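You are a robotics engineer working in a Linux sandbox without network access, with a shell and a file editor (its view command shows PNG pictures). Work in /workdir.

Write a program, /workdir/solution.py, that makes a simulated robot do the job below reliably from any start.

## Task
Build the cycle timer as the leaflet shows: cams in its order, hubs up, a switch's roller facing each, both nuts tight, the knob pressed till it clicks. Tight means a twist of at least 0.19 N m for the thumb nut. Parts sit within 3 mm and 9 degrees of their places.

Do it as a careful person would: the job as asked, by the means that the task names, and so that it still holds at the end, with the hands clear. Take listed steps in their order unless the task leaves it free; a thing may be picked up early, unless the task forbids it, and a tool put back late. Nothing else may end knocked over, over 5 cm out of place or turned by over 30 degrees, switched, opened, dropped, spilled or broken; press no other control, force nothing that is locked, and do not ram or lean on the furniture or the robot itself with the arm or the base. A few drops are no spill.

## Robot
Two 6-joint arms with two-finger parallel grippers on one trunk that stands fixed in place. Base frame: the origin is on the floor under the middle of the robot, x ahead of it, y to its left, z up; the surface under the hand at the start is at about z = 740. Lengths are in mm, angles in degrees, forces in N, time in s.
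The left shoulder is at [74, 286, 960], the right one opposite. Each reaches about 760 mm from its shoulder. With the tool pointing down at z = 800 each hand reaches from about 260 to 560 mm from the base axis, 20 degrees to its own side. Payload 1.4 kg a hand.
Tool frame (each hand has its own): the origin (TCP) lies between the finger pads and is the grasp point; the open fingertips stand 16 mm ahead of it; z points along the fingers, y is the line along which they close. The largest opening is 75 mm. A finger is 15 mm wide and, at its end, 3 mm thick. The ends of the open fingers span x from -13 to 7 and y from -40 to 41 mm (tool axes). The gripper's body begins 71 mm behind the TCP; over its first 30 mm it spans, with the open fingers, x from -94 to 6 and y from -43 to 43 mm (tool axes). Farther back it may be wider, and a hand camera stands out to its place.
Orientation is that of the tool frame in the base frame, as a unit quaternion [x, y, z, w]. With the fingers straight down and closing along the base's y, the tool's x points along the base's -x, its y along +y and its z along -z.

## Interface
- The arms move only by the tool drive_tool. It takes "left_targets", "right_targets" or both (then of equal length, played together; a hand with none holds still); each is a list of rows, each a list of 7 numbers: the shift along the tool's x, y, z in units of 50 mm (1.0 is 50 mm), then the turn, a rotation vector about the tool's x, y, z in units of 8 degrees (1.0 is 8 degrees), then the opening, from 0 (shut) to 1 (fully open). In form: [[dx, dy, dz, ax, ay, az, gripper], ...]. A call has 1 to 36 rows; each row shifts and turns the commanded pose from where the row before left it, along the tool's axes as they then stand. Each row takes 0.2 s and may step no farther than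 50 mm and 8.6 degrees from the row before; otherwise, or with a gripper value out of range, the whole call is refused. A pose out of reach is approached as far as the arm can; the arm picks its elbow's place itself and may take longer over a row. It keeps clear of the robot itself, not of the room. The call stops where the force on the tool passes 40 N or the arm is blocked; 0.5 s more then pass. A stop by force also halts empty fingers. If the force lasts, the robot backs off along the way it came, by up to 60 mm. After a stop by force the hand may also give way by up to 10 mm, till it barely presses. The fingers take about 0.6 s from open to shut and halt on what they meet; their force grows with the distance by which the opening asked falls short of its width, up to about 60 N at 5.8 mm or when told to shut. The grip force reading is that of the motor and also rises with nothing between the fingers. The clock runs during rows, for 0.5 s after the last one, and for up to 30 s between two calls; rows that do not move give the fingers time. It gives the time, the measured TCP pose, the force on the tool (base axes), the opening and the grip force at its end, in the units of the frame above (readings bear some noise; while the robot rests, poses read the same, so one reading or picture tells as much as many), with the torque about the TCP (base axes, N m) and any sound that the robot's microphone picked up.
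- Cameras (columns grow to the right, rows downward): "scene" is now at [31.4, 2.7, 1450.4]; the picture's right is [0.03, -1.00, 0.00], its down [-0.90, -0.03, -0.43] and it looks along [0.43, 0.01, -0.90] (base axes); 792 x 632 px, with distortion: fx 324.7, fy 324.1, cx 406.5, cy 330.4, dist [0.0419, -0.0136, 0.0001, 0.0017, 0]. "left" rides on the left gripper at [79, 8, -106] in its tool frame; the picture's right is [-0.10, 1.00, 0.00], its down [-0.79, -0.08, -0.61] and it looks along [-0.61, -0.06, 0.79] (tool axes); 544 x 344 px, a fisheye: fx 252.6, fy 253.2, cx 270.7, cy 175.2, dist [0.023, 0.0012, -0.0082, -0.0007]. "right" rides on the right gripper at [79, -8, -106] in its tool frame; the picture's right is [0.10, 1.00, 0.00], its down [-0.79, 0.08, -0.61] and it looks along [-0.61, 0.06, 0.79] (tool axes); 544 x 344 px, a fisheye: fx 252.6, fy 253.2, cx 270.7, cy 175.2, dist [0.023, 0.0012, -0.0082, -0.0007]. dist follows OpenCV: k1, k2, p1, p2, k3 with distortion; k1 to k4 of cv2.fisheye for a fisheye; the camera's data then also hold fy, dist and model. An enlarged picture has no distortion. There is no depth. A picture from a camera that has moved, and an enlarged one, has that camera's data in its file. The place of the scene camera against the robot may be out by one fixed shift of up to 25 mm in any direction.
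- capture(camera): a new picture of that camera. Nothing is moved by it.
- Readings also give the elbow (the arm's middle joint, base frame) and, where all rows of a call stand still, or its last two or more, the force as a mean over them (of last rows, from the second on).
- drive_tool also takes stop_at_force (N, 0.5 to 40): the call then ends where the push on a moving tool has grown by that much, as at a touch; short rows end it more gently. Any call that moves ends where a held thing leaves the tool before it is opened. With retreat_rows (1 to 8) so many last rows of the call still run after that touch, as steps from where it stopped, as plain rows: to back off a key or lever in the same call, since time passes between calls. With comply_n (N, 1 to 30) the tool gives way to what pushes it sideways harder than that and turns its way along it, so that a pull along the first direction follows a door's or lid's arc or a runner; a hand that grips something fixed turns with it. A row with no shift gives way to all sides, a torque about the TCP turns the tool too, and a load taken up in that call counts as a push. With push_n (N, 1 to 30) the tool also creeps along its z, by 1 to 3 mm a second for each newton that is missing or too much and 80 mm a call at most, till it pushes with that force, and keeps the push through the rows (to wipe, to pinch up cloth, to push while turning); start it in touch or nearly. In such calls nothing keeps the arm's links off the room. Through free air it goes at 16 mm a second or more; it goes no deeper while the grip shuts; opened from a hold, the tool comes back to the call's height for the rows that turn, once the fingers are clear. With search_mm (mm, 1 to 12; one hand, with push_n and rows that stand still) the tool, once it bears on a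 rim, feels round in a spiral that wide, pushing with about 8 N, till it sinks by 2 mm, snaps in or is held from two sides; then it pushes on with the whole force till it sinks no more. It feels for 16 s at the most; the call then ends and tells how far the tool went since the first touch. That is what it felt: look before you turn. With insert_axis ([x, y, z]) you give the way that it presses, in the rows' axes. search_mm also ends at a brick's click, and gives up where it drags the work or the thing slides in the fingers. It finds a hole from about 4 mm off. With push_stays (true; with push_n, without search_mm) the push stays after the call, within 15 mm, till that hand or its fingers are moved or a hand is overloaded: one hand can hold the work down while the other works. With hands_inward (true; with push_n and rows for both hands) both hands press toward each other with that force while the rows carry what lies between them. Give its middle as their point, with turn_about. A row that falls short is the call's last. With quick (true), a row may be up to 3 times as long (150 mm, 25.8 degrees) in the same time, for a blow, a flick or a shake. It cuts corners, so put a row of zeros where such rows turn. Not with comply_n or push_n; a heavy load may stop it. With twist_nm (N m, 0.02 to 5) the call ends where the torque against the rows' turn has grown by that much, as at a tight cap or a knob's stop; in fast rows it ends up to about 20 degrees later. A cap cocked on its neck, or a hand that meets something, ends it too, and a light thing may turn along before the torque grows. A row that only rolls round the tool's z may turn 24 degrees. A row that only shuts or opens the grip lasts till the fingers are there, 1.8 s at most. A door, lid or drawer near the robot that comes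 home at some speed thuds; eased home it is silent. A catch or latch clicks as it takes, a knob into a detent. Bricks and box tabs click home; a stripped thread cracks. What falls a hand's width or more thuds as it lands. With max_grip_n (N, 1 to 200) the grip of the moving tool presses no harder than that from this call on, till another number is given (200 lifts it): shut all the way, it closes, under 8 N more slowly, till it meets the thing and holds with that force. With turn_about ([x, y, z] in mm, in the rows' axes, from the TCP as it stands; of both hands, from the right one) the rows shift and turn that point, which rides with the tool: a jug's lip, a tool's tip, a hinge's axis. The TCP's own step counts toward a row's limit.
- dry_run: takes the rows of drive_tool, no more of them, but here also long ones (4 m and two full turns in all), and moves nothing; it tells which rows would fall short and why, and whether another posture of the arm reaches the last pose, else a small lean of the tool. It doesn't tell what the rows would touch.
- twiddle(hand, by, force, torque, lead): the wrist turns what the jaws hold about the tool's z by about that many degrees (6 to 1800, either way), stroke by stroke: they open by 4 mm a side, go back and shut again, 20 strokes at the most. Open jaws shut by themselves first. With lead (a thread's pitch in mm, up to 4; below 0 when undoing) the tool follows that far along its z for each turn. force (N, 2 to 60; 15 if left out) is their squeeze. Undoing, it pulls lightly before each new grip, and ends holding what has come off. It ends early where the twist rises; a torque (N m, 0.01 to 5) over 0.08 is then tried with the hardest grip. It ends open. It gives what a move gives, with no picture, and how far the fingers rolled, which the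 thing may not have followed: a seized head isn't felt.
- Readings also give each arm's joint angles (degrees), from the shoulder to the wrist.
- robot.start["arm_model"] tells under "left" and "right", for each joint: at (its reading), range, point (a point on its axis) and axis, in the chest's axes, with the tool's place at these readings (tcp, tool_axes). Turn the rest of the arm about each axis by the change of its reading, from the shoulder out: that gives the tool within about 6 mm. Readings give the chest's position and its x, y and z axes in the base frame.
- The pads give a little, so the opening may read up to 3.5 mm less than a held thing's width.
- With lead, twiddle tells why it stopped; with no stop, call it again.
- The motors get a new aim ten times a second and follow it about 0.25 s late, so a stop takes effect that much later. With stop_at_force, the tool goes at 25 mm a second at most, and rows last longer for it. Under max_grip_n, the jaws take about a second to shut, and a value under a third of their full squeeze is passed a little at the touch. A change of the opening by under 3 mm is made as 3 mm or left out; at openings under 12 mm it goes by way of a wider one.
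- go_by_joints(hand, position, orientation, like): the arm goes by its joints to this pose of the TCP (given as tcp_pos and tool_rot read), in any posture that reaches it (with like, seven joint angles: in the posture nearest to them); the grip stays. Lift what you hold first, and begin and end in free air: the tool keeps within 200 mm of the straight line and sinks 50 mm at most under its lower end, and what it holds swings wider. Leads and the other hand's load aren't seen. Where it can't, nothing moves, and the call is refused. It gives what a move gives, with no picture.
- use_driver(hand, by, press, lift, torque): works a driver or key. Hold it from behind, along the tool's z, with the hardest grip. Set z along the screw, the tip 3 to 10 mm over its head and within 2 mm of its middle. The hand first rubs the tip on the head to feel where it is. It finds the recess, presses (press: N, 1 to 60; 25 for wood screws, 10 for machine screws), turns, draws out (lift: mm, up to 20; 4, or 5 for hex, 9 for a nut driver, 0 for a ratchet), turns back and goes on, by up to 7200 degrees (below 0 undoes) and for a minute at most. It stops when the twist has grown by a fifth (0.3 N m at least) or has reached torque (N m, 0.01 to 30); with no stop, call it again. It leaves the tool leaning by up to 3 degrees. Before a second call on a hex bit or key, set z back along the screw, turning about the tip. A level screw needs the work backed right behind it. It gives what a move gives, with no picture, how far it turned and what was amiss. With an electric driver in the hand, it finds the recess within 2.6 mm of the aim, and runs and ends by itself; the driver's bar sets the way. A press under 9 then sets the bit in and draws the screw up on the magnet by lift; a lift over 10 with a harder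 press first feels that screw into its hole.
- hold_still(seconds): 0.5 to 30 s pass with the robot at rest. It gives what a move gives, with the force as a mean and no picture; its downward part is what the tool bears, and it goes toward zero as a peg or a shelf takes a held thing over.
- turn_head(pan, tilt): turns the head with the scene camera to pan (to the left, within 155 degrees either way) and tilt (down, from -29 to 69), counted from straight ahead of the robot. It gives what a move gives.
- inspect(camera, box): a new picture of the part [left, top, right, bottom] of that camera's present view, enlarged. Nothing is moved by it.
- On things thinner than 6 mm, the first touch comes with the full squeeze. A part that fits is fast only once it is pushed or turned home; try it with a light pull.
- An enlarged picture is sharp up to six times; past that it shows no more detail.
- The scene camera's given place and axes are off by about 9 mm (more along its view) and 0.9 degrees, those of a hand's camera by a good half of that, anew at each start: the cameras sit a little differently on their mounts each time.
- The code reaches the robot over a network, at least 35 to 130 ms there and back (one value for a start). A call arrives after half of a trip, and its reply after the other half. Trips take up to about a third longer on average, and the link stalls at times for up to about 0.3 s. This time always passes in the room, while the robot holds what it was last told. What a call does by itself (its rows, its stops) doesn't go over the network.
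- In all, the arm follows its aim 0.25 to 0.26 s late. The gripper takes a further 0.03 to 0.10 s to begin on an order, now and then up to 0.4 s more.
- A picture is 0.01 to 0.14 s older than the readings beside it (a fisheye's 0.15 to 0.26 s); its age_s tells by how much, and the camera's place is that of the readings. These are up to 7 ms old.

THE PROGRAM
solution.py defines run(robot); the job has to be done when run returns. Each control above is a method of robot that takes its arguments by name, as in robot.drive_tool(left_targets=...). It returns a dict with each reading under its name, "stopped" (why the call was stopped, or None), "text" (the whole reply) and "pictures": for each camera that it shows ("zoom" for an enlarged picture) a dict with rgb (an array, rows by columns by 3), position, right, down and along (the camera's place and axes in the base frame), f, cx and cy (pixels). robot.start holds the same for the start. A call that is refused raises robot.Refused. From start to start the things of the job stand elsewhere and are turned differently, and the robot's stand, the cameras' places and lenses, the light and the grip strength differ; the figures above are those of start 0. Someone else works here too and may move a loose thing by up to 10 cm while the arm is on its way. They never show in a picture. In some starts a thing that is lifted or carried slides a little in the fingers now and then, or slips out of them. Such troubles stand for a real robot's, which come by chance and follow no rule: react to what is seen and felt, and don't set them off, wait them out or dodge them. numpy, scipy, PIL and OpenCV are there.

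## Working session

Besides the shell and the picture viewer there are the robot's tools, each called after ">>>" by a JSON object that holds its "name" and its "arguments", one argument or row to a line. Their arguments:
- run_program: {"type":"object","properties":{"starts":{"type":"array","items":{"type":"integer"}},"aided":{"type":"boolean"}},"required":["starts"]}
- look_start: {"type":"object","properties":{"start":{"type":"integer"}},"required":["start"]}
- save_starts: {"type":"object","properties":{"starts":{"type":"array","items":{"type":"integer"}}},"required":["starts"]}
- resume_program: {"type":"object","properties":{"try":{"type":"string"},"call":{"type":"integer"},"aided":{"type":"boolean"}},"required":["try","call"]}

Start 0 reads:
time: 0.0
left_tcp_pos: [271.8, 37.4, 971.4]
left_tool_rot: [0.003, 1.0, -0.002, 0.006]
left_force: [0.4, 0.3, 0.8]
left_ft_torque: [-0.03, 0.0, 0.01]
left_width: 75.1
left_grasp_force: 0.0
left_joint angles: [45.9, 20.4, 0.0, 82.4, 76.7, 90.3, 45.7]
left_elbow: [137.9, 220.1, 1208.2]
right_tcp_pos: [315.8, -235.5, 969.9]
right_tool_rot: [0.001, 1.0, 0.004, 0.001]
right_force: [-0.9, -0.6, -1.0]
right_ft_torque: [-0.03, 0.02, 0.03]
right_width: 75.1
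right_grasp_force: 0.1
right_joint angles: [11.9, 7.4, 0.0, 98.9, 73.5, 89.5, 12.0]
right_elbow: [113.1, -289.1, 1222.0]
chest position: [0.2, -0.2, 960.1]
chest axes: [[1.0, -0.0004, 0.0], [0.0004, 1.0, 0.0], [0.0, 0.0, 1.0]]
head pan, tilt: [2.0, 64.6]
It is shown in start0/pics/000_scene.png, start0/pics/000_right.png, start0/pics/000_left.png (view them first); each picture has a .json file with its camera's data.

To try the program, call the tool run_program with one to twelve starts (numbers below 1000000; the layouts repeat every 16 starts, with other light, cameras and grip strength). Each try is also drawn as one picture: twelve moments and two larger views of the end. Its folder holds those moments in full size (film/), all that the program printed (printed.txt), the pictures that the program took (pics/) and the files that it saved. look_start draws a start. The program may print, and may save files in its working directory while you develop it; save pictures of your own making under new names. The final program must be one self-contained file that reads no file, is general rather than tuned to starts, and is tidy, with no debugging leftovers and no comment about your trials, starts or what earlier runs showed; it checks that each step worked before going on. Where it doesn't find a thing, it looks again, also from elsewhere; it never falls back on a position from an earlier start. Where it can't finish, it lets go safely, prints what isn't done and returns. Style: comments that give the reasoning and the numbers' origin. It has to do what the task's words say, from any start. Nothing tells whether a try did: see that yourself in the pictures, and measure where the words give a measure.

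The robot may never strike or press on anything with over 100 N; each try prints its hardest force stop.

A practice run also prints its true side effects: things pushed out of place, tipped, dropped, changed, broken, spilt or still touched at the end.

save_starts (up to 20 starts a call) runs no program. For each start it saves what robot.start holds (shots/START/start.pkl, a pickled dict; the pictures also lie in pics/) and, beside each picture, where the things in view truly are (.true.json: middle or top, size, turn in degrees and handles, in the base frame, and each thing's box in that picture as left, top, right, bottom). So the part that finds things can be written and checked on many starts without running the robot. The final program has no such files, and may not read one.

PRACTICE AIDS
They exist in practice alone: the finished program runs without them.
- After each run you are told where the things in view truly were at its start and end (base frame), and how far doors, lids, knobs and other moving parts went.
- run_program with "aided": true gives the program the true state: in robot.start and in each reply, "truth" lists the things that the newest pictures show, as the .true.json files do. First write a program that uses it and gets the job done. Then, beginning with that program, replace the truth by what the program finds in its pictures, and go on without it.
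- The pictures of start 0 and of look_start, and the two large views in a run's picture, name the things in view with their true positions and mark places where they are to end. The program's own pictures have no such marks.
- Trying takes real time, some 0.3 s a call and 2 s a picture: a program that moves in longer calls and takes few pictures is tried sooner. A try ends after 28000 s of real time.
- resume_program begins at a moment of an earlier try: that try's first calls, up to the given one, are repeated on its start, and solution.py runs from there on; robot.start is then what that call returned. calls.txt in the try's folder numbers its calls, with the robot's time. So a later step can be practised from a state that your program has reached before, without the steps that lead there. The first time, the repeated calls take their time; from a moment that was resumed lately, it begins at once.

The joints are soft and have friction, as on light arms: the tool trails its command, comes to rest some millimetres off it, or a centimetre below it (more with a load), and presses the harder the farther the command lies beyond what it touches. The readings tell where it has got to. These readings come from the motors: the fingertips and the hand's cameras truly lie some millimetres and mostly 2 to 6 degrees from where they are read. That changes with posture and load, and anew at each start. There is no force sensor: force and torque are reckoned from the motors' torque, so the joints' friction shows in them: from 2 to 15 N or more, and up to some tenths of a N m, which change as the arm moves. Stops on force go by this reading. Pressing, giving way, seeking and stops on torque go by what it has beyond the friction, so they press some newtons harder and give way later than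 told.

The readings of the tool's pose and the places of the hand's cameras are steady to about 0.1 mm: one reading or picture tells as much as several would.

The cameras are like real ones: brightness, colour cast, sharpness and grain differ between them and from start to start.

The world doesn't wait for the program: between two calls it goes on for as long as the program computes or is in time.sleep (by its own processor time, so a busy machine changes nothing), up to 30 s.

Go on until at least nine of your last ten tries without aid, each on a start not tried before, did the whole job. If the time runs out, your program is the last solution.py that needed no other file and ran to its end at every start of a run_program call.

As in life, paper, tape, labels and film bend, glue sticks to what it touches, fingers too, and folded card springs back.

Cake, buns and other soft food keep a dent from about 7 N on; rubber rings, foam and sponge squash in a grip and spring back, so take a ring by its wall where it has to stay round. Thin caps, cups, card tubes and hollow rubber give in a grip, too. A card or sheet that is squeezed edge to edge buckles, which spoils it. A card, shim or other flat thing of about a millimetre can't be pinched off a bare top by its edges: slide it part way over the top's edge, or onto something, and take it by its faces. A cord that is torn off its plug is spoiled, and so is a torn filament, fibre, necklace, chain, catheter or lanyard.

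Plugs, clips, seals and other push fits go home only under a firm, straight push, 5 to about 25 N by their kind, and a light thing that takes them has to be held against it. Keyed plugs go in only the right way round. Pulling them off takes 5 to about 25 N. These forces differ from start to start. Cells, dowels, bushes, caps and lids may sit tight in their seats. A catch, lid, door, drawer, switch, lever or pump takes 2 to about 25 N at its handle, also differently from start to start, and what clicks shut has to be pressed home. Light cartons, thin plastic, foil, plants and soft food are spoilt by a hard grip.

```bash
cd /workdir && ls -laR . | head -50 && cat start0/pics/*.json
```

```text
.:
total 16
drwxr-xr-x  4 agent agent 4096 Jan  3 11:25 .
drwxr-xr-x 22 root  root  4096 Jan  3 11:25 ..
drwxr-xr-x  2 agent agent 4096 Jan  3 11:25 pics
drwxr-xr-x  3 agent agent 4096 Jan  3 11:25 start0

./pics:
total 8
drwxr-xr-x 2 agent agent 4096 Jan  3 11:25 .
drwxr-xr-x 4 agent agent 4096 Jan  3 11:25 ..

./start0:
total 12
drwxr-xr-x 3 agent agent 4096 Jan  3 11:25 .
drwxr-xr-x 4 agent agent 4096 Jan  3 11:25 ..
drwxr-xr-x 2 agent agent 4096 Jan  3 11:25 pics

./start0/pics:
total 1396
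drwxr-xr-x 2 agent agent   4096 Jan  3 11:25 .
drwxr-xr-x 3 agent agent   4096 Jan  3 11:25 ..
-rw-r--r-- 1 agent agent    273 Jan  1  1970 000_left.json
-rw-r--r-- 1 agent agent 319741 Jan  1  1970 000_left.png
-rw-r--r-- 1 agent agent    273 Jan  1  1970 000_right.json
-rw-r--r-- 1 agent agent 289813 Jan  1  1970 000_right.png
-rw-r--r-- 1 agent agent    269 Jan  1  1970 000_scene.json
-rw-r--r-- 1 agent agent 791511 Jan  1  1970 000_scene.png
{"position": [191.2, 46.4, 1075.8], "right": [0.1027, 0.9947, -0.0019], "down": [0.7799, -0.0793, 0.6208], "along": [0.6174, -0.0653, -0.7839], "f": 252.6, "cx": 270.7, "cy": 175.2, "fy": 253.2, "dist": [0.023, 0.0012, -0.0082, -0.0007], "model": "fisheye", "age_s": 0.199}{"position": [236.0, -243.7, 1075.0], "right": [-0.0954, 0.9954, 0.0086], "down": [0.7865, 0.0701, 0.6136], "along": [0.6101, 0.0653, -0.7896], "f": 252.6, "cx": 270.7, "cy": 175.2, "fy": 253.2, "dist": [0.023, 0.0012, -0.0082, -0.0007], "model": "fisheye", "age_s": 0.243}{"position": [31.4, 2.7, 1450.4], "right": [0.0348, -0.9994, 0.0], "down": [-0.9024, -0.0314, -0.4297], "along": [0.4294, 0.0149, -0.903], "f": 324.7, "cx": 406.5, "cy": 330.4, "fy": 324.1, "dist": [0.0419, -0.0136, 0.0001, 0.0017, 0], "model": "radial", "age_s": 0.02}
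```

View /workdir/start0/pics/000_scene.png

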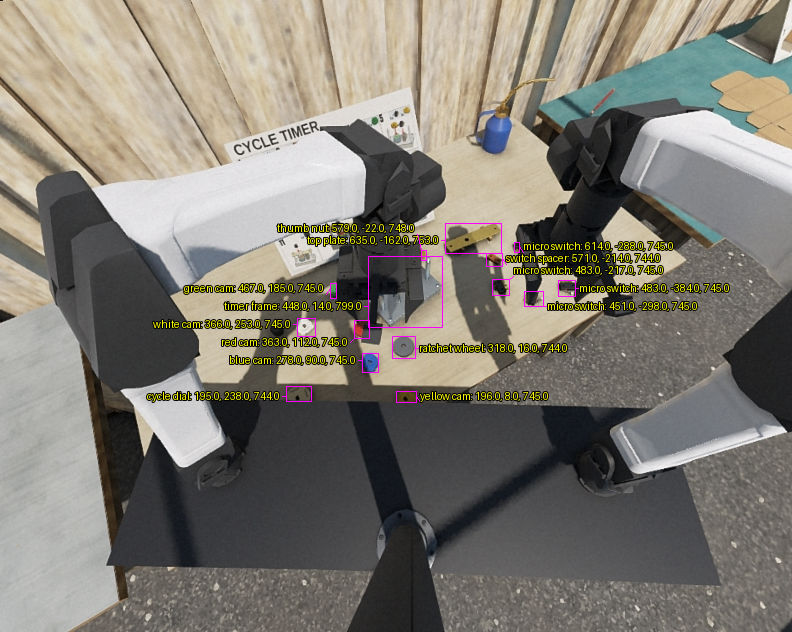

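View /workdir/start0/pics/000_right.png

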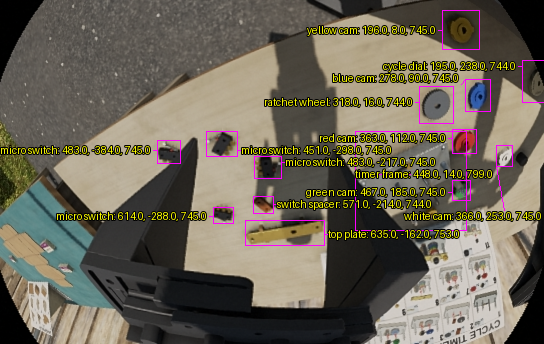

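View /workdir/start0/pics/000_left.png

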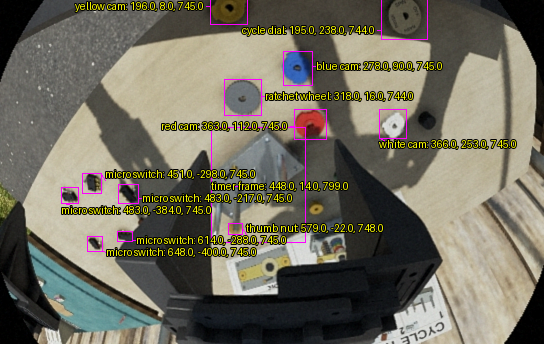

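>>> {"name": "save_starts", "arguments": {
  "starts": [0,1,2,3,4,5,6,7,8,9,10,11,12,13,14,15]
}}

```text
shots/0: start.pkl, pics/000_scene.true.json, pics/000_right.true.json, pics/000_left.true.json
shots/1: start.pkl, pics/000_scene.true.json, pics/000_right.true.json, pics/000_left.true.json
shots/2: start.pkl, pics/000_scene.true.json, pics/000_right.true.json, pics/000_left.true.json
shots/3: start.pkl, pics/000_scene.true.json, pics/000_right.true.json, pics/000_left.true.json
shots/4: start.pkl, pics/000_scene.true.json, pics/000_right.true.json, pics/000_left.true.json
shots/5: start.pkl, pics/000_scene.true.json, pics/000_right.true.json, pics/000_left.true.json
shots/6: start.pkl, pics/000_scene.true.json, pics/000_right.true.json, pics/000_left.true.json
shots/7: start.pkl, pics/000_scene.true.json, pics/000_right.true.json, pics/000_left.true.json
shots/8: start.pkl, pics/000_scene.true.json, pics/000_right.true.json, pics/000_left.true.json
shots/9: start.pkl, pics/000_scene.true.json, pics/000_right.true.json, pics/000_left.true.json
shots/10: start.pkl, pics/000_scene.true.json, pics/000_right.true.json, pics/000_left.true.json
shots/11: start.pkl, pics/000_scene.true.json, pics/000_right.true.json, pics/000_left.true.json
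shots/12: start.pkl, pics/000_scene.true.json, pics/000_right.true.json, pics/000_left.true.json
shots/13: start.pkl, pics/000_scene.true.json, pics/000_right.true.json, pics/000_left.true.json
shots/14: start.pkl, pics/000_scene.true.json, pics/000_right.true.json, pics/000_left.true.json
shots/15: start.pkl, pics/000_scene.true.json, pics/000_right.true.json, pics/000_left.true.json
```

>>> {"name": "look_start", "arguments": {
  "start": 1
}}

```text
time: 0.0
left_tcp_pos: [296.9, 156.2, 969.7]
left_tool_rot: [0.0, 1.0, 0.003, 0.003]
left_force: [0.5, 0.5, 0.5]
left_ft_torque: [-0.01, 0.03, 0.01]
left_width: 75.0
left_grasp_force: 0.1
left_joint angles: [27.3, 9.3, 0.0, 96.8, 73.7, 90.5, 27.3]
left_elbow: [116.1, 271.0, 1221.1]
right_tcp_pos: [251.4, -103.9, 1021.6]
right_tool_rot: [-0.002, 1.0, 0.002, -0.002]
right_force: [-0.1, 0.6, -0.7]
right_ft_torque: [-0.02, -0.01, 0.0]
right_width: 75.0
right_grasp_force: 0.1
right_joint angles: [39.7, 8.2, 0.0, 86.4, 85.4, 89.7, 39.4]
right_elbow: [104.0, -263.1, 1221.0]
chest position: [0.0, -0.1, 959.9]
chest axes: [[1.0, 0.0, 0.0], [0.0, 1.0, 0.0], [0.0, 0.0, 1.0]]
head pan, tilt: [9.7, 60.9]
pictures: runs/002_start1/pics/000_scene.png, runs/002_start1/pics/000_right.png, runs/002_start1/pics/000_left.png
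```

```bash
nproc; free -g; python3 -c "import cv2, numpy, scipy, sys; print(cv2.__version__, numpy.__version__, scipy.__version__, sys.version)"; pip list 2>/dev/null | head -80; which gcc g++ cc
```

```text
2
               total        used        free      shared  buff/cache   available
Mem:               3           0           3           0           0           3
Swap:              0           0           0
4.12.0 2.3.5 1.16.1 3.13.15 (main, Aug  5 2026, 12:25:43) [GCC 15.3.0]which: no gcc in (/usr/local/sbin:/usr/local/bin:/usr/sbin:/usr/bin:/sbin:/bin)
which: no g++ in (/usr/local/sbin:/usr/local/bin:/usr/sbin:/usr/bin:/sbin:/bin)
which: no cc in (/usr/local/sbin:/usr/local/bin:/usr/sbin:/usr/bin:/sbin:/bin)
```

```bash
cd /workdir && ls -R shots/0 runs; cat shots/0/pics/000_scene.true.json; echo; python3 -c "
import pickle
d=pickle.load(open('shots/0/start.pkl','rb'))
for k,v in d.items():
    if k=='pictures':
        for c,p in v.items(): print(c,{a:(b if a!='rgb' else b.shape) for a,b in p.items()})
    else: print(k,v)
"
```

```text
runs:
002_start1

runs/002_start1:
pics

runs/002_start1/pics:
000_left.json
000_left.png
000_right.json
000_right.png
000_scene.json
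000_scene.png

shots/0:
pics
start.pkl

shots/0/pics:
000_left.json
000_left.png
000_left.true.json
000_right.json
000_right.png
000_right.true.json
000_scene.json
000_scene.png
000_scene.true.json
{"time_s": 0.0, "things": [{"name": "timer frame", "centre": [448.0, 14.0, 799.0], "size": [164.0, 84.0, 118.0], "yaw": 131.0, "tilt": 0, "foot_top_z": [740.0, 858.0], "box": [368, 256, 442, 327]}, {"name": "ratchet wheel", "centre": [318.0, 16.0, 744.0], "size": [50.0, 50.0, 8.0], "yaw": -158.0, "tilt": 0, "foot_top_z": [740.0, 748.0], "box": [392, 336, 415, 358]}, {"name": "switch spacer", "centre": [571.0, -214.0, 744.0], "size": [18.0, 36.0, 8.0], "yaw": 139.0, "tilt": 0, "foot_top_z": [740.0, 748.0], "box": [486, 253, 502, 266]}, {"name": "blue cam", "centre": [278.0, 90.0, 745.0], "size": [44.0, 37.0, 11.0], "yaw": -17.0, "tilt": 0, "foot_top_z": [740.0, 751.0], "box": [362, 353, 378, 372]}, {"name": "micro switch", "centre": [483.0, -384.0, 745.0], "size": [42.0, 36.0, 11.0], "yaw": 2.0, "tilt": 0, "foot_top_z": [740.0, 751.0], "box": [558, 280, 575, 296]}, {"name": "green cam", "centre": [467.0, 185.0, 745.0], "size": [37.0, 44.0, 11.0], "yaw": 134.0, "tilt": 0, "foot_top_z": [740.0, 751.0], "box": [330, 283, 336, 298]}, {"name": "micro switch", "centre": [648.0, -400.0, 745.0], "size": [42.0, 36.0, 11.0], "yaw": -89.0, "tilt": 0, "foot_top_z": [740.0, 751.0]}, {"name": "yellow cam", "centre": [196.0, 8.0, 745.0], "size": [44.0, 37.0, 11.0], "yaw": -48.0, "tilt": 0, "foot_top_z": [740.0, 751.0], "box": [396, 391, 416, 402]}, {"name": "micro switch", "centre": [483.0, -217.0, 745.0], "size": [42.0, 36.0, 11.0], "yaw": -71.0, "tilt": 0, "foot_top_z": [740.0, 751.0], "box": [492, 279, 509, 295]}, {"name": "red cam", "centre": [363.0, 112.0, 745.0], "size": [44.0, 44.0, 11.0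], "yaw": 26.0, "tilt": 0, "foot_top_z": [740.0, 751.0], "box": [354, 320, 369, 338]}, {"name": "micro switch", "centre": [451.0, -298.0, 745.0], "size": [42.0, 36.0, 11.0], "yaw": 66.0, "tilt": 0, "foot_top_z": [740.0, 751.0], "box": [524, 291, 543, 306]}, {"name": "white cam", "centre": [366.0, 253.0, 745.0], "size": [37.0, 40.0, 11.0], "yaw": 134.0, "tilt": 0, "foot_top_z": [740.0, 751.0], "box": [297, 318, 315, 336]}, {"name": "micro switch", "centre": [614.0, -288.0, 745.0], "size": [42.0, 36.0, 11.0], "yaw": 174.0, "tilt": 0, "foot_top_z": [740.0, 751.0], "box": [514, 242, 519, 252]}, {"name": "top plate", "centre": [635.0, -162.0, 753.0], "size": [156.0, 34.0, 3.0], "yaw": -63.0, "tilt": 0, "foot_top_z": [752.0, 755.0], "box": [445, 223, 501, 253]}, {"name": "cycle dial", "centre": [195.0, 238.0, 744.0], "size": [52.0, 52.0, 8.0], "yaw": -60.0, "tilt": 0, "foot_top_z": [740.0, 748.0], "box": [286, 386, 311, 401]}, {"name": "thumb nut", "centre": [579.0, -22.0, 748.0], "size": [25.0, 25.0, 17.0], "yaw": 22.0, "tilt": 0, "foot_top_z": [740.0, 757.0], "box": [421, 250, 426, 260]}]}
stopped None
text time: 0.0
left_tcp_pos: [271.8, 37.4, 971.4]
left_tool_rot: [0.003, 1.0, -0.002, 0.006]
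left_force: [0.4, 0.3, 0.8]
left_ft_torque: [-0.03, 0.0, 0.01]
left_width: 75.1
left_grasp_force: 0.0
left_joint angles: [45.9, 20.4, 0.0, 82.4, 76.7, 90.3, 45.7]
left_elbow: [137.9, 220.1, 1208.2]
right_tcp_pos: [315.8, -235.5, 969.9]
right_tool_rot: [0.001, 1.0, 0.004, 0.001]
right_force: [-0.9, -0.6, -1.0]
right_ft_torque: [-0.03, 0.02, 0.03]
right_width: 75.1
right_grasp_force: 0.1
right_joint angles: [11.9, 7.4, 0.0, 98.9, 73.5, 89.5, 12.0]
right_elbow: [113.1, -289.1, 1222.0]
chest position: [0.2, -0.2, 960.1]
chest axes: [[1.0, -0.0004, 0.0], [0.0004, 1.0, 0.0], [0.0, 0.0, 1.0]]
head pan, tilt: [2.0, 64.6]
time 0.0
left_tcp_pos [271.8, 37.4, 971.4]
left_tool_rot [0.003, 1.0, -0.002, 0.006]
left_force [0.4, 0.3, 0.8]
left_ft_torque [-0.03, 0.0, 0.01]
left_width 75.1
left_grasp_force 0.0
left_joint angles [45.9, 20.4, 0.0, 82.4, 76.7, 90.3, 45.7]
left_elbow [137.9, 220.1, 1208.2]
right_tcp_pos [315.8, -235.5, 969.9]
right_tool_rot [0.001, 1.0, 0.004, 0.001]
right_force [-0.9, -0.6, -1.0]
right_ft_torque [-0.03, 0.02, 0.03]
right_width 75.1
right_grasp_force 0.1
right_joint angles [11.9, 7.4, 0.0, 98.9, 73.5, 89.5, 12.0]
right_elbow [113.1, -289.1, 1222.0]
chest position [0.2, -0.2, 960.1]
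chest axes [[1.0, -0.0004, 0.0], [0.0004, 1.0, 0.0], [0.0, 0.0, 1.0]]
head pan, tilt [2.0, 64.6]
scene {'position': array([  31.4,    2.7, 1450.4]), 'right': array([ 0.0348, -0.9994,  0.    ]), 'down': array([-0.9024, -0.0314, -0.4297]), 'along': array([ 0.4294,  0.0149, -0.903 ]), 'f': 324.7, 'cx': 406.5, 'cy': 330.4, 'fy': 324.1, 'dist': array([ 0.0419, -0.0136,  0.0001,  0.0017,  0.    ]), 'model': 'radial', 'age_s': 0.02, 'rgb': (632, 792, 3)}
right {'position': array([ 236. , -243.7, 1075. ]), 'right': array([-0.0954,  0.9954,  0.0086]), 'down': array([0.7865, 0.0701, 0.6136]), 'along': array([ 0.6101,  0.0653, -0.7896]), 'f': 252.6, 'cx': 270.7, 'cy': 175.2, 'fy': 253.2, 'dist': array([ 0.023 ,  0.0012, -0.0082, -0.0007]), 'model': 'fisheye', 'age_s': 0.243, 'rgb': (344, 544, 3)}
left {'position': array([ 191.2,   46.4, 1075.8]), 'right': array([ 0.1027,  0.9947, -0.0019]), 'down': array([ 0.7799, -0.0793,  0.6208]), 'along': array([ 0.6174, -0.0653, -0.7839]), 'f': 252.6, 'cx': 270.7, 'cy': 175.2, 'fy': 253.2, 'dist': array([ 0.023 ,  0.0012, -0.0082, -0.0007]), 'model': 'fisheye', 'age_s': 0.199, 'rgb': (344, 544, 3)}
arm_model {'left': {'at': [45.94, 20.36, 0.0, 82.35, 76.7, 90.34, 45.68], 'range': [[-148.0, 173.0], [-88.0, 118.0], [0.0, 0.0], [2.0, 175.0], [-88.0, 88.0], [2.0, 178.0], [-118.0, 118.0]], 'point': [[60.0, 300.0, -40.9], [73.9, 285.6, 0.0], [73.9, 285.6, 0.0], [137.8, 219.6, 247.5], [313.1, 38.4, 252.1], [341.2, 9.5, 178.6], [314.1, 37.8, 142.8]], 'axis': [[0.0, 0.0, -1.0], [0.7186, 0.6954, 0.0], [0.0, 0.0, 0.0], [0.7186, 0.6954, 0.0], [0.7186, 0.6954, 0.0], [0.6954, -0.7185, 0.0103], [-0.0114, 0.0032, 0.9999]], 'slides': [False, False, False, False, False, False, False], 'tcp': [271.6, 37.5, 11.4], 'tool_axes': [[-0.9999, 0.0045, -0.0115], [0.0045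, 1.0, -0.0032], [0.0114, -0.0032, -0.9999]]}, 'right': {'at': [11.91, 7.44, 0.0, 98.94, 73.47, 89.51, 11.97], 'range': [[-148.0, 173.0], [-88.0, 118.0], [0.0, 0.0], [2.0, 175.0], [-88.0, 88.0], [2.0, 178.0], [-118.0, 118.0]], 'point': [[60.0, -300.0, -40.9], [79.6, -295.8, 0.0], [79.6, -295.8, 0.0], [113.0, -288.8, 261.8], [359.6, -236.8, 250.3], [398.4, -228.6, 176.4], [359.8, -236.5, 141.0]], 'axis': [[0.0, 0.0, 1.0], [-0.2064, 0.9785, 0.0], [0.0, 0.0, 0.0], [-0.2064, 0.9785, 0.0], [-0.2064, 0.9785, 0.0], [-0.9785, -0.2064, -0.0028], [0.0009, 0.0089, -1.0]], 'slides': [False, False, False, False, False, False, False], 'tcp': [315.9, -235.3, 9.9], 'tool_axes': [[-1.0, 0.0011, -0.0009], [0.0011, 1.0, 0.0089], [0.0009, 0.0089, -1.0]]}}
```

View /workdir/runs/002_start1/pics/000_scene.png

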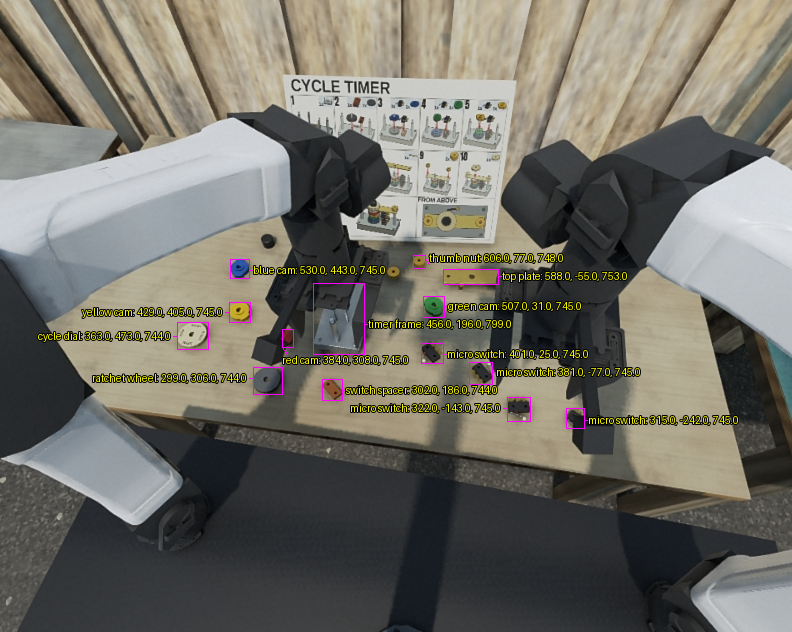

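```bash
cd /workdir && python3 -c "
import json,glob
for s in range(16):
    seen={}
    for c in ['scene','left','right']:
        for t in json.load(open(f'shots/{s}/pics/000_{c}.true.json'))['things']:
            seen[(t['name'],tuple(t['centre']))]=t
    print('---',s)
    print('; '.join(f\"{k[0]} {int(k[1][0])},{int(k[1][1])},{int(k[1][2])} y{int(t['yaw'])}\" for k,t in sorted(seen.items())))
"
python3 -c "
import cv2,numpy as np,pickle
ims=[pickle.load(open(f'/workdir/shots/{s}/start.pkl','rb'))['pictures']['scene']['rgb'][:,:,::-1] for s in range(16)]
for k in range(4):
    m=np.vstack([np.hstack(ims[4*k:4*k+2]),np.hstack(ims[4*k+2:4*k+4])])
    cv2.imwrite(f'/workdir/pics/m{k}.png',m)
"
```

```text
--- 0
blue cam 278,90,745 y-17; cycle dial 195,238,744 y-60; green cam 467,185,745 y134; micro switch 451,-298,745 y66; micro switch 483,-384,745 y2; micro switch 483,-217,745 y-71; micro switch 614,-288,745 y174; micro switch 648,-400,745 y-89; ratchet wheel 318,16,744 y-158; red cam 363,112,745 y26; switch spacer 571,-214,744 y139; thumb nut 579,-22,748 y22; timer frame 448,14,799 y131; top plate 635,-162,753 y-63; white cam 366,253,745 y134; yellow cam 196,8,745 y-48
--- 1
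blue cam 530,443,745 y-15; cycle dial 363,473,744 y-91; green cam 507,31,745 y-60; micro switch 315,-242,745 y-28; micro switch 322,-143,745 y10; micro switch 381,-77,745 y134; micro switch 401,25,745 y-44; micro switch 465,-183,745 y-3; ratchet wheel 299,306,744 y-43; red cam 384,308,745 y65; switch spacer 302,186,744 y-39; thumb nut 606,77,748 y-70; timer frame 456,196,799 y-179; top plate 588,-55,753 y-82; white cam 539,322,745 y51; yellow cam 429,405,745 y-96
--- 2
blue cam 641,323,745 y-126; cycle dial 763,210,744 y24; green cam 619,75,745 y31; micro switch 285,-12,745 y-116; micro switch 362,-151,745 y-82; micro switch 390,-282,745 y-17; micro switch 465,-19,745 y66; micro switch 492,-232,745 y100; ratchet wheel 332,66,744 y143; red cam 685,154,745 y-71; switch spacer 387,215,744 y-54; thumb nut 408,25,748 y77; timer frame 514,145,799 y96; top plate 561,-101,753 y-117; white cam 585,281,745 y-118; yellow cam 611,447,745 y-142
--- 3
blue cam 550,257,745 y-129; cycle dial 344,559,744 y-99; green cam 548,400,745 y6; micro switch 312,-141,745 y178; micro switch 433,-117,745 y-43; micro switch 503,-60,745 y-82; micro switch 537,177,745 y54; micro switch 563,-141,745 y6; ratchet wheel 277,286,744 y-37; red cam 404,323,745 y35; switch spacer 278,184,744 y-61; thumb nut 330,-45,748 y-175; timer frame 429,178,799 y-68; top plate 587,32,753 y-108; white cam 523,479,745 y77; yellow cam 317,370,745 y-89
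--- 4
blue cam 562,310,745 y-77; cycle dial 370,515,744 y-106; green cam 649,306,745 y-20; micro switch 337,-70,745 y35; micro switch 378,90,745 y27; micro switch 408,-73,745 y-114; micro switch 478,-116,745 y133; micro switch 538,-214,745 y-46; ratchet wheel 439,210,744 y21; red cam 478,349,745 y-40; switch spacer 335,11,744 y-47; thumb nut 445,117,748 y-180; timer frame 540,174,799 y-93; top plate 629,-40,753 y-89; white cam 642,135,745 y96; yellow cam 658,377,745 y-83
--- 5
blue cam 332,297,745 y-86; cycle dial 449,529,744 y-85; green cam 597,302,745 y-93; micro switch 260,-127,745 y-72; micro switch 310,-55,745 y-70; micro switch 366,47,745 y149; micro switch 389,-191,745 y-173; micro switch 501,-235,745 y121; ratchet wheel 317,209,744 y-92; red cam 613,112,745 y-62; switch spacer 395,-40,744 y-167; thumb nut 608,203,748 y152; timer frame 467,150,799 y-93; top plate 524,-59,753 y-107; white cam 652,385,745 y-83; yellow cam 434,444,745 y-51
--- 6
blue cam 387,424,745 y-51; cycle dial 357,516,744 y-128; green cam 280,158,745 y47; micro switch 236,-105,745 y-74; micro switch 312,-131,745 y58; micro switch 322,-42,745 y-160; micro switch 365,-266,745 y45; micro switch 403,-12,745 y-61; ratchet wheel 430,297,744 y82; red cam 536,157,745 y137; switch spacer 575,-140,744 y-37; thumb nut 472,135,748 y-97; timer frame 377,137,799 y-85; top plate 479,-39,753 y-81; white cam 472,386,745 y-68; yellow cam 281,249,745 y-86
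--- 7
blue cam 413,450,745 y-83; cycle dial 498,413,744 y-102; green cam 520,170,745 y67; micro switch 225,-164,745 y96; micro switch 265,89,745 y-67; micro switch 363,-215,745 y-91; micro switch 428,-67,745 y101; micro switch 628,-102,745 y149; ratchet wheel 297,318,744 y-87; red cam 516,267,745 y-58; switch spacer 544,-171,744 y9; thumb nut 356,66,748 y-32; timer frame 416,198,799 y-83; top plate 498,-74,753 y-89; white cam 437,38,745 y-55; yellow cam 567,386,745 y-98
--- 8
blue cam 548,407,745 y-173; cycle dial 451,369,744 y-132; green cam 529,328,745 y63; micro switch 213,47,745 y-135; micro switch 330,-194,745 y13; micro switch 337,-113,745 y121; micro switch 395,36,745 y-139; micro switch 399,-228,745 y-142; ratchet wheel 268,216,744 y25; red cam 288,38,745 y57; switch spacer 208,-168,744 y75; thumb nut 544,132,748 y101; timer frame 406,170,799 y-96; top plate 491,-59,753 y-96; white cam 523,76,745 y-96; yellow cam 324,461,745 y-90
--- 9
blue cam 459,410,745 y-77; cycle dial 334,542,744 y-136; green cam 549,301,745 y-102; micro switch 288,220,745 y-92; micro switch 308,88,745 y39; micro switch 380,-205,745 y-9; micro switch 522,196,745 y-14; micro switch 567,-205,745 y-164; ratchet wheel 539,106,744 y13; red cam 396,305,745 y153; switch spacer 301,-192,744 y171; thumb nut 231,74,748 y-114; timer frame 421,165,799 y-93; top plate 478,-85,753 y-132; white cam 468,340,745 y83; yellow cam 360,438,745 y-78
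--- 10
blue cam 418,369,745 y-72; cycle dial 309,507,744 y-140; green cam 432,271,745 y94; micro switch 293,103,745 y161; micro switch 301,-53,745 y172; micro switch 348,-225,745 y-70; micro switch 399,-85,745 y117; micro switch 574,98,745 y163; ratchet wheel 518,416,744 y-119; red cam 381,102,745 y70; switch spacer 495,-168,744 y-93; thumb nut 269,21,748 y-162; timer frame 485,150,799 y-88; top plate 570,-53,753 y-60; white cam 390,193,745 y-121; yellow cam 252,324,745 y-43
--- 11
blue cam 306,403,745 y-173; cycle dial 169,451,744 y-63; green cam 222,385,745 y-102; micro switch 239,122,745 y57; micro switch 374,68,745 y-78; micro switch 405,401,745 y177; micro switch 571,-99,745 y33; micro switch 637,8,745 y94; ratchet wheel 195,192,744 y-50; red cam 495,342,745 y158; switch spacer 544,79,744 y-134; thumb nut 336,148,748 y-87; timer frame 376,258,799 y-48; top plate 613,196,753 y-52; white cam 210,581,745 y-115; yellow cam 280,204,745 y-1
--- 12
blue cam 612,354,745 y12; cycle dial 361,452,744 y-111; green cam 603,229,745 y-162; micro switch 359,-37,745 y-11; micro switch 365,-278,745 y-24; micro switch 402,-178,745 y-35; micro switch 432,-34,745 y108; micro switch 454,-291,745 y151; ratchet wheel 352,121,744 y-46; red cam 605,107,745 y89; switch spacer 580,-14,744 y-117; thumb nut 323,22,748 y-76; timer frame 497,97,799 y-85; top plate 524,-163,753 y-87; white cam 517,356,745 y-117; yellow cam 324,270,745 y-95
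--- 13
blue cam 367,397,745 y-34; cycle dial 424,492,744 y-104; green cam 450,62,745 y-27; micro switch 248,4,745 y-1; micro switch 329,-40,745 y-161; micro switch 338,-227,745 y-106; micro switch 344,93,745 y-82; micro switch 370,-155,745 y-148; ratchet wheel 223,223,744 y-35; red cam 398,302,745 y165; switch spacer 206,-117,744 y-147; thumb nut 188,43,748 y-4; timer frame 415,206,799 y-177; top plate 463,-63,753 y-95; white cam 273,125,745 y-125; yellow cam 251,309,745 y-75
--- 14
blue cam 220,144,745 y-29; cycle dial 248,355,744 y-72; green cam 369,229,745 y-125; micro switch 323,-126,745 y-77; micro switch 341,-39,745 y119; micro switch 400,-324,745 y-68; micro switch 573,-223,745 y-179; micro switch 643,-107,745 y94; ratchet wheel 270,55,744 y-52; red cam 301,197,745 y22; switch spacer 369,-186,744 y105; thumb nut 516,-10,748 y-37; timer frame 393,104,799 y21; top plate 482,-72,753 y-53; white cam 322,316,745 y-67; yellow cam 182,202,745 y-59
--- 15
blue cam 583,267,745 y75; cycle dial 503,440,744 y-103; green cam 544,69,745 y-91; micro switch 237,51,745 y-85; micro switch 273,-19,745 y-94; micro switch 351,-160,745 y57; micro switch 353,-89,745 y-79; micro switch 562,-189,745 y123; ratchet wheel 278,254,744 y-42; red cam 313,129,745 y171; switch spacer 344,43,744 y-43; thumb nut 439,358,748 y-127; timer frame 454,166,799 y-99; top plate 494,-70,753 y-96; white cam 573,434,745 y-103; yellow cam 491,334,745 y-100
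```

View /workdir/pics/m0.png

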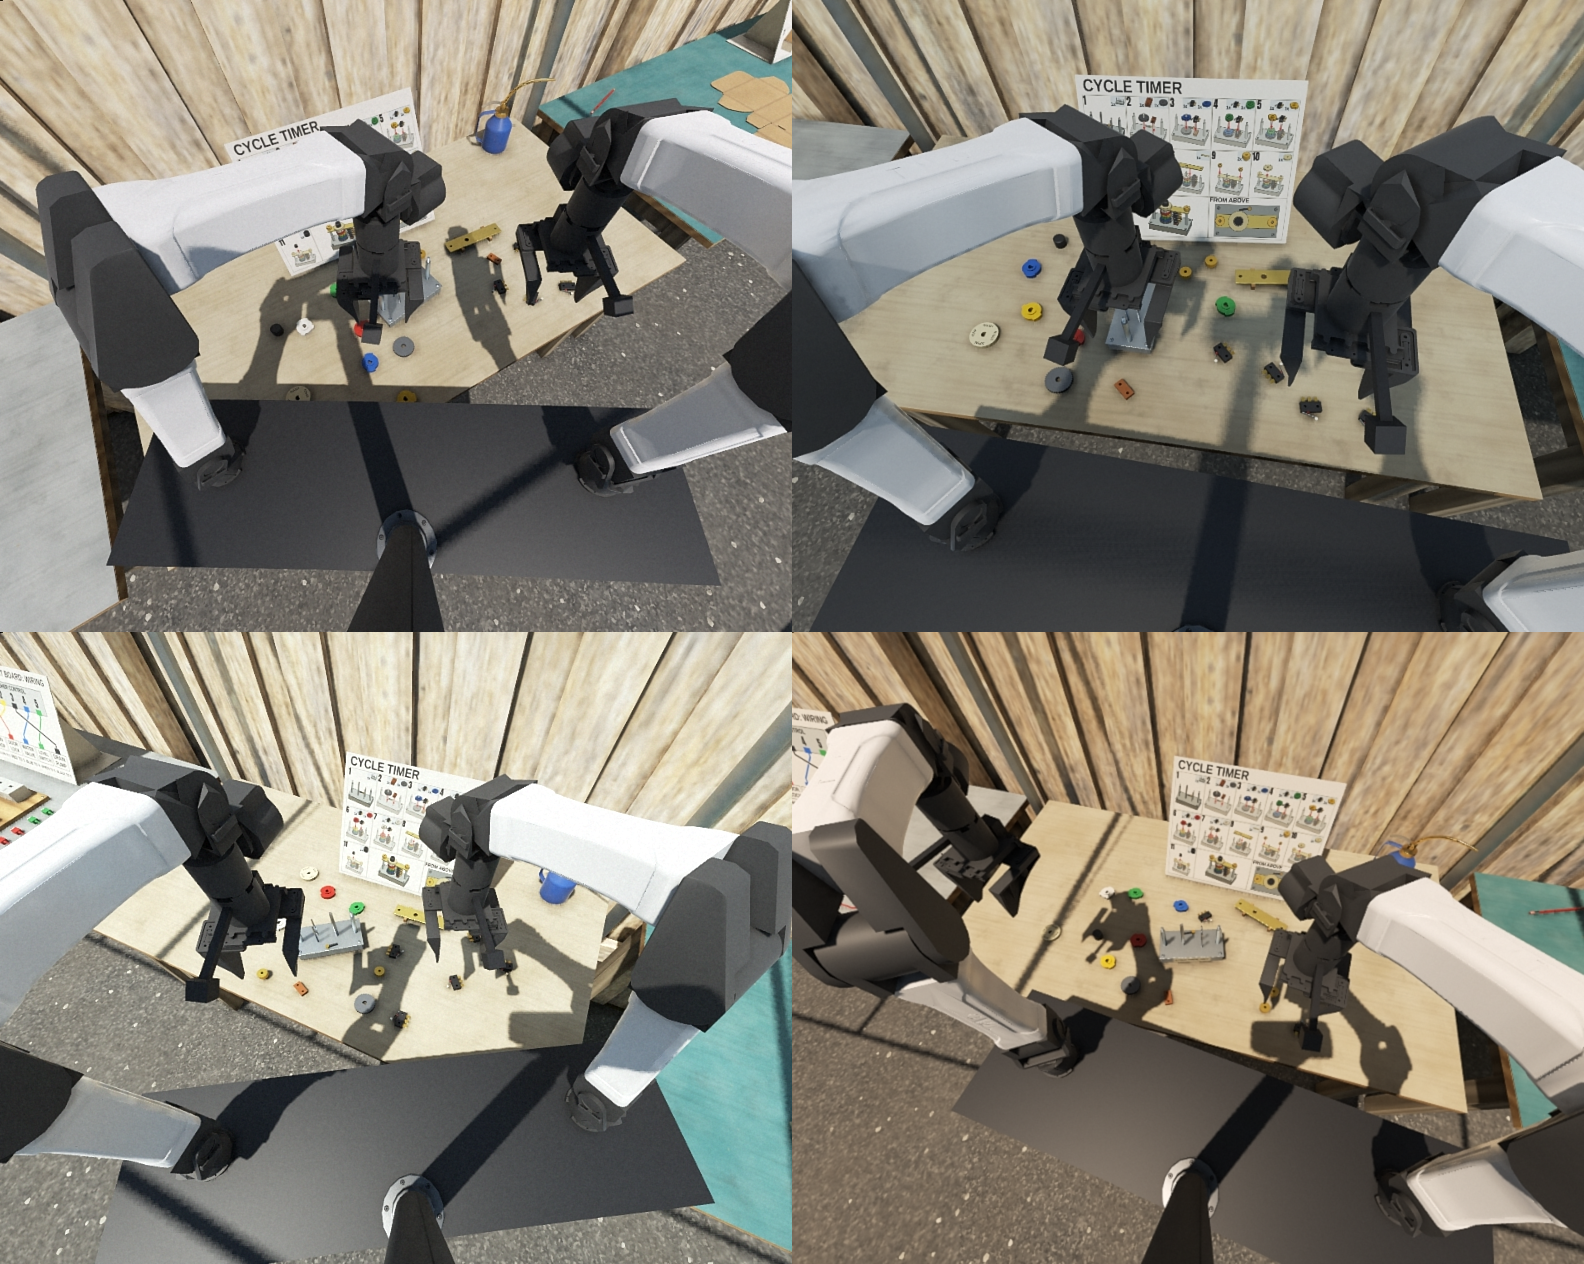

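```bash
cd /workdir && cat > solution.py <<'EOF'
import numpy as np, pickle, time, os, sys
from scipy.spatial.transform import Rotation as Rot

def project(cam, P):
    d = np.asarray(P, float) - cam['position']
    x, y, z = d @ cam['right'], d @ cam['down'], d @ cam['along']
    a, b = x / z, y / z
    k = cam['dist']; r2 = a*a+b*b
    s = 1 + k[0]*r2 + k[1]*r2*r2
    return np.array([cam['cx'] + cam['f']*a*s, cam['cy'] + cam['fy']*b*s])

def run(robot):
    print(os.getcwd(), sys.version, [a for a in dir(robot) if not a.startswith('__')])
    print(robot.start.keys())
    print(robot.start.get('truth'))
    q = [0, 1, 0, 0]
    for h, s in (('left', 1), ('right', -1)):
        R = Rot.from_euler('z', 60*s, degrees=True) * Rot.from_quat(q)
        t=time.time()
        r = robot.go_by_joints(hand=h, position=[200, s*560, 1000], orientation=list(R.as_quat()))
        print(time.time()-t, r['text'])
    t=time.time()
    r = robot.capture(camera='scene')
    print(time.time()-t, r['text'], r.keys())
    cam = r['pictures']['scene']
    truth = r.get('truth')
    print(truth)
    things = truth['things'] if isinstance(truth, dict) else truth
    for th in things:
        u, v = project(cam, th['centre'])
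        w = 66
        if th['name'] in ('timer frame','top plate','cycle dial','thumb nut','switch spacer','red cam','white cam'):
            t=time.time()
            z = robot.inspect(camera='scene', box=[int(u-w), int(v-w*0.8), int(u+w), int(v+w*0.8)])
            print(th['name'], time.time()-t, z['text'][-300:], {k:(v if k!='rgb' else v.shape) for k,v in z['pictures']['zoom'].items()})
    for box in ([280,65,520,250],[280,80,412,185],[390,80,522,185],[280,145,412,250],[390,145,522,250]):
        robot.inspect(camera='scene', box=box)
EOF
```

```text
(no output)
```

>>> {"name": "run_program", "arguments": {
  "starts": [1],
  "aided": true
}}

```text
start 1: the program ran to its end; ended at 5 s after 15 calls; force stops 0; side effects: none; picture: runs/003_start1/film.png
truly, at the start (base frame, mm): timer frame middle [456.0, 196.0, 799.0], turned -179.0 degrees; ratchet wheel middle [299.0, 306.0, 744.0], turned -43.0 degrees; switch spacer middle [302.0, 186.0, 744.0], turned -39.0 degrees; blue cam middle [530.0, 443.0, 745.0], turned -15.0 degrees; micro switch middle [465.0, -183.0, 745.0], turned -3.0 degrees; green cam middle [507.0, 31.0, 745.0], turned -60.0 degrees; micro switch middle [315.0, -242.0, 745.0], turned -28.0 degrees; yellow cam middle [429.0, 405.0, 745.0], turned -96.0 degrees; micro switch middle [322.0, -143.0, 745.0], turned 10.0 degrees; red cam middle [384.0, 308.0, 745.0], turned 65.0 degrees; micro switch middle [381.0, -77.0, 745.0], turned 134.0 degrees; white cam middle [539.0, 322.0, 745.0], turned 51.0 degrees; micro switch middle [401.0, 25.0, 745.0], turned -44.0 degrees; top plate middle [588.0, -55.0, 753.0], turned -82.0 degrees; cycle dial middle [363.0, 473.0, 744.0], turned -91.0 degrees; thumb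 nut middle [606.0, 77.0, 748.0], turned -70.0 degrees
truly, at the end (base frame, mm): timer frame middle [456.0, 196.0, 799.0], turned -179.0 degrees; ratchet wheel middle [299.0, 306.0, 744.0], turned -43.0 degrees; switch spacer middle [302.0, 186.0, 744.0], turned -39.0 degrees; blue cam middle [530.0, 443.0, 745.0], turned -15.0 degrees; micro switch middle [465.0, -183.0, 745.0], turned -3.0 degrees; green cam middle [507.0, 31.0, 745.0], turned -60.0 degrees; micro switch middle [315.0, -242.0, 745.0], turned -28.0 degrees; yellow cam middle [429.0, 405.0, 745.0], turned -96.0 degrees; micro switch middle [322.0, -143.0, 745.0], turned 10.0 degrees; red cam middle [384.0, 308.0, 745.0], turned 65.0 degrees; micro switch middle [381.0, -77.0, 745.0], turned 134.0 degrees; white cam middle [539.0, 322.0, 745.0], turned 51.0 degrees; micro switch middle [401.0, 25.0, 745.0], turned -44.0 degrees; top plate middle [588.0, -55.0, 753.0], turned -82.0 degrees; cycle dial middle [363.0, 473.0, 744.0], turned -91.0 degrees; thumb nut middle [606.0, 77.0, 748.0], turned -70.0 degrees
'foot_top_z': [740.0, 748.0]}, {'name': 'thumb nut', 'centre': [606.0, 77.0, 748.0], 'size': [25.0, 25.0, 17.0], 'yaw': -70.0, 'tilt': 0, 'foot_top_z': [740.0, 757.0]}]
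timer frame 1.0744493007659912 5.96 times; it has an f, cx and cy of its own {'position': array([  36.8,   14.2, 1455.5]), 'right': array([ 0.1688, -0.9857,  0.    ]), 'down': array([-0.8609, -0.1474, -0.487 ]), 'along': array([ 0.48  ,  0.0822, -0.8734]), 'f': 2497.5, 'cx': 744.0, 'cy': 533.0, 'age_s': 0.056, 'rgb': (632, 792, 3)}
switch spacer 1.1027557849884033 5.97 times; it has an f, cx and cy of its own {'position': array([  36.8,   14.2, 1455.5]), 'right': array([ 0.1688, -0.9856,  0.    ]), 'down': array([-0.8609, -0.1475, -0.487 ]), 'along': array([ 0.48  ,  0.0822, -0.8734]), 'f': 2501.4, 'cx': 809.7, 'cy': 14.2, 'age_s': 0.043, 'rgb': (632, 792, 3)}
red cam 1.3093876838684082 5.96 times; it has an f, cx and cy of its own {'position': array([  36.8,   14.2, 1455.5]), 'right': array([ 0.1688, -0.9856,  0.    ]), 'down': array([-0.8609, -0.1475, -0.487 ]), 'along': array([ 0.48  ,  0.0822, -0.8734]), 'f': 2497.5, 'cx': 1111.3, 'cy': 306.5, 'age_s': 0.029, 'rgb': (632, 792, 3)}
white cam 1.0766019821166992 6.03 times; it has an f, cx and cy of its own {'position': array([  36.8,   14.2, 1455.5]), 'right': array([ 0.1689, -0.9856,  0.    ]), 'down': array([-0.8609, -0.1475, -0.487 ]), 'along': array([ 0.48  ,  0.0822, -0.8734]), 'f': 2525.0, 'cx': 1023.5, 'cy': 694.8, 'age_s': 0.039, 'rgb': (632, 792, 3)}
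top plate 1.0052454471588135 5.97 times; it has an f, cx and cy of its own {'position': array([  36.8,   14.2, 1455.5]), 'right': array([ 0.1689, -0.9856,  0.    ]), 'down': array([-0.8609, -0.1475, -0.487 ]), 'along': array([ 0.48  ,  0.0822, -0.8734]), 'f': 2501.4, 'cx': -64.2, 'cy': 670.1, 'age_s': 0.026, 'rgb': (632, 792, 3)}
cycle dial 1.0988893508911133 5.98 times; it has an f, cx and cy of its own {'position': array([  36.8,   14.2, 1455.5]), 'right': array([ 0.1689, -0.9856,  0.    ]), 'down': array([-0.8609, -0.1475, -0.487 ]), 'along': array([ 0.48  ,  0.0822, -0.8734]), 'f': 2503.3, 'cx': 1619.4, 'cy': 324.4, 'age_s': 0.036, 'rgb': (632, 792, 3)}
thumb nut 0.9676356315612793 6.01 times; it has an f, cx and cy of its own {'position': array([  36.8,   14.2, 1455.5]), 'right': array([ 0.1689, -0.9856,  0.    ]), 'down': array([-0.8609, -0.1475, -0.487 ]), 'along': array([ 0.48  ,  0.0822, -0.8734]), 'f': 2516.3, 'cx': 303.4, 'cy': 753.2, 'age_s': 0.056, 'rgb': (632, 792, 3)}
```

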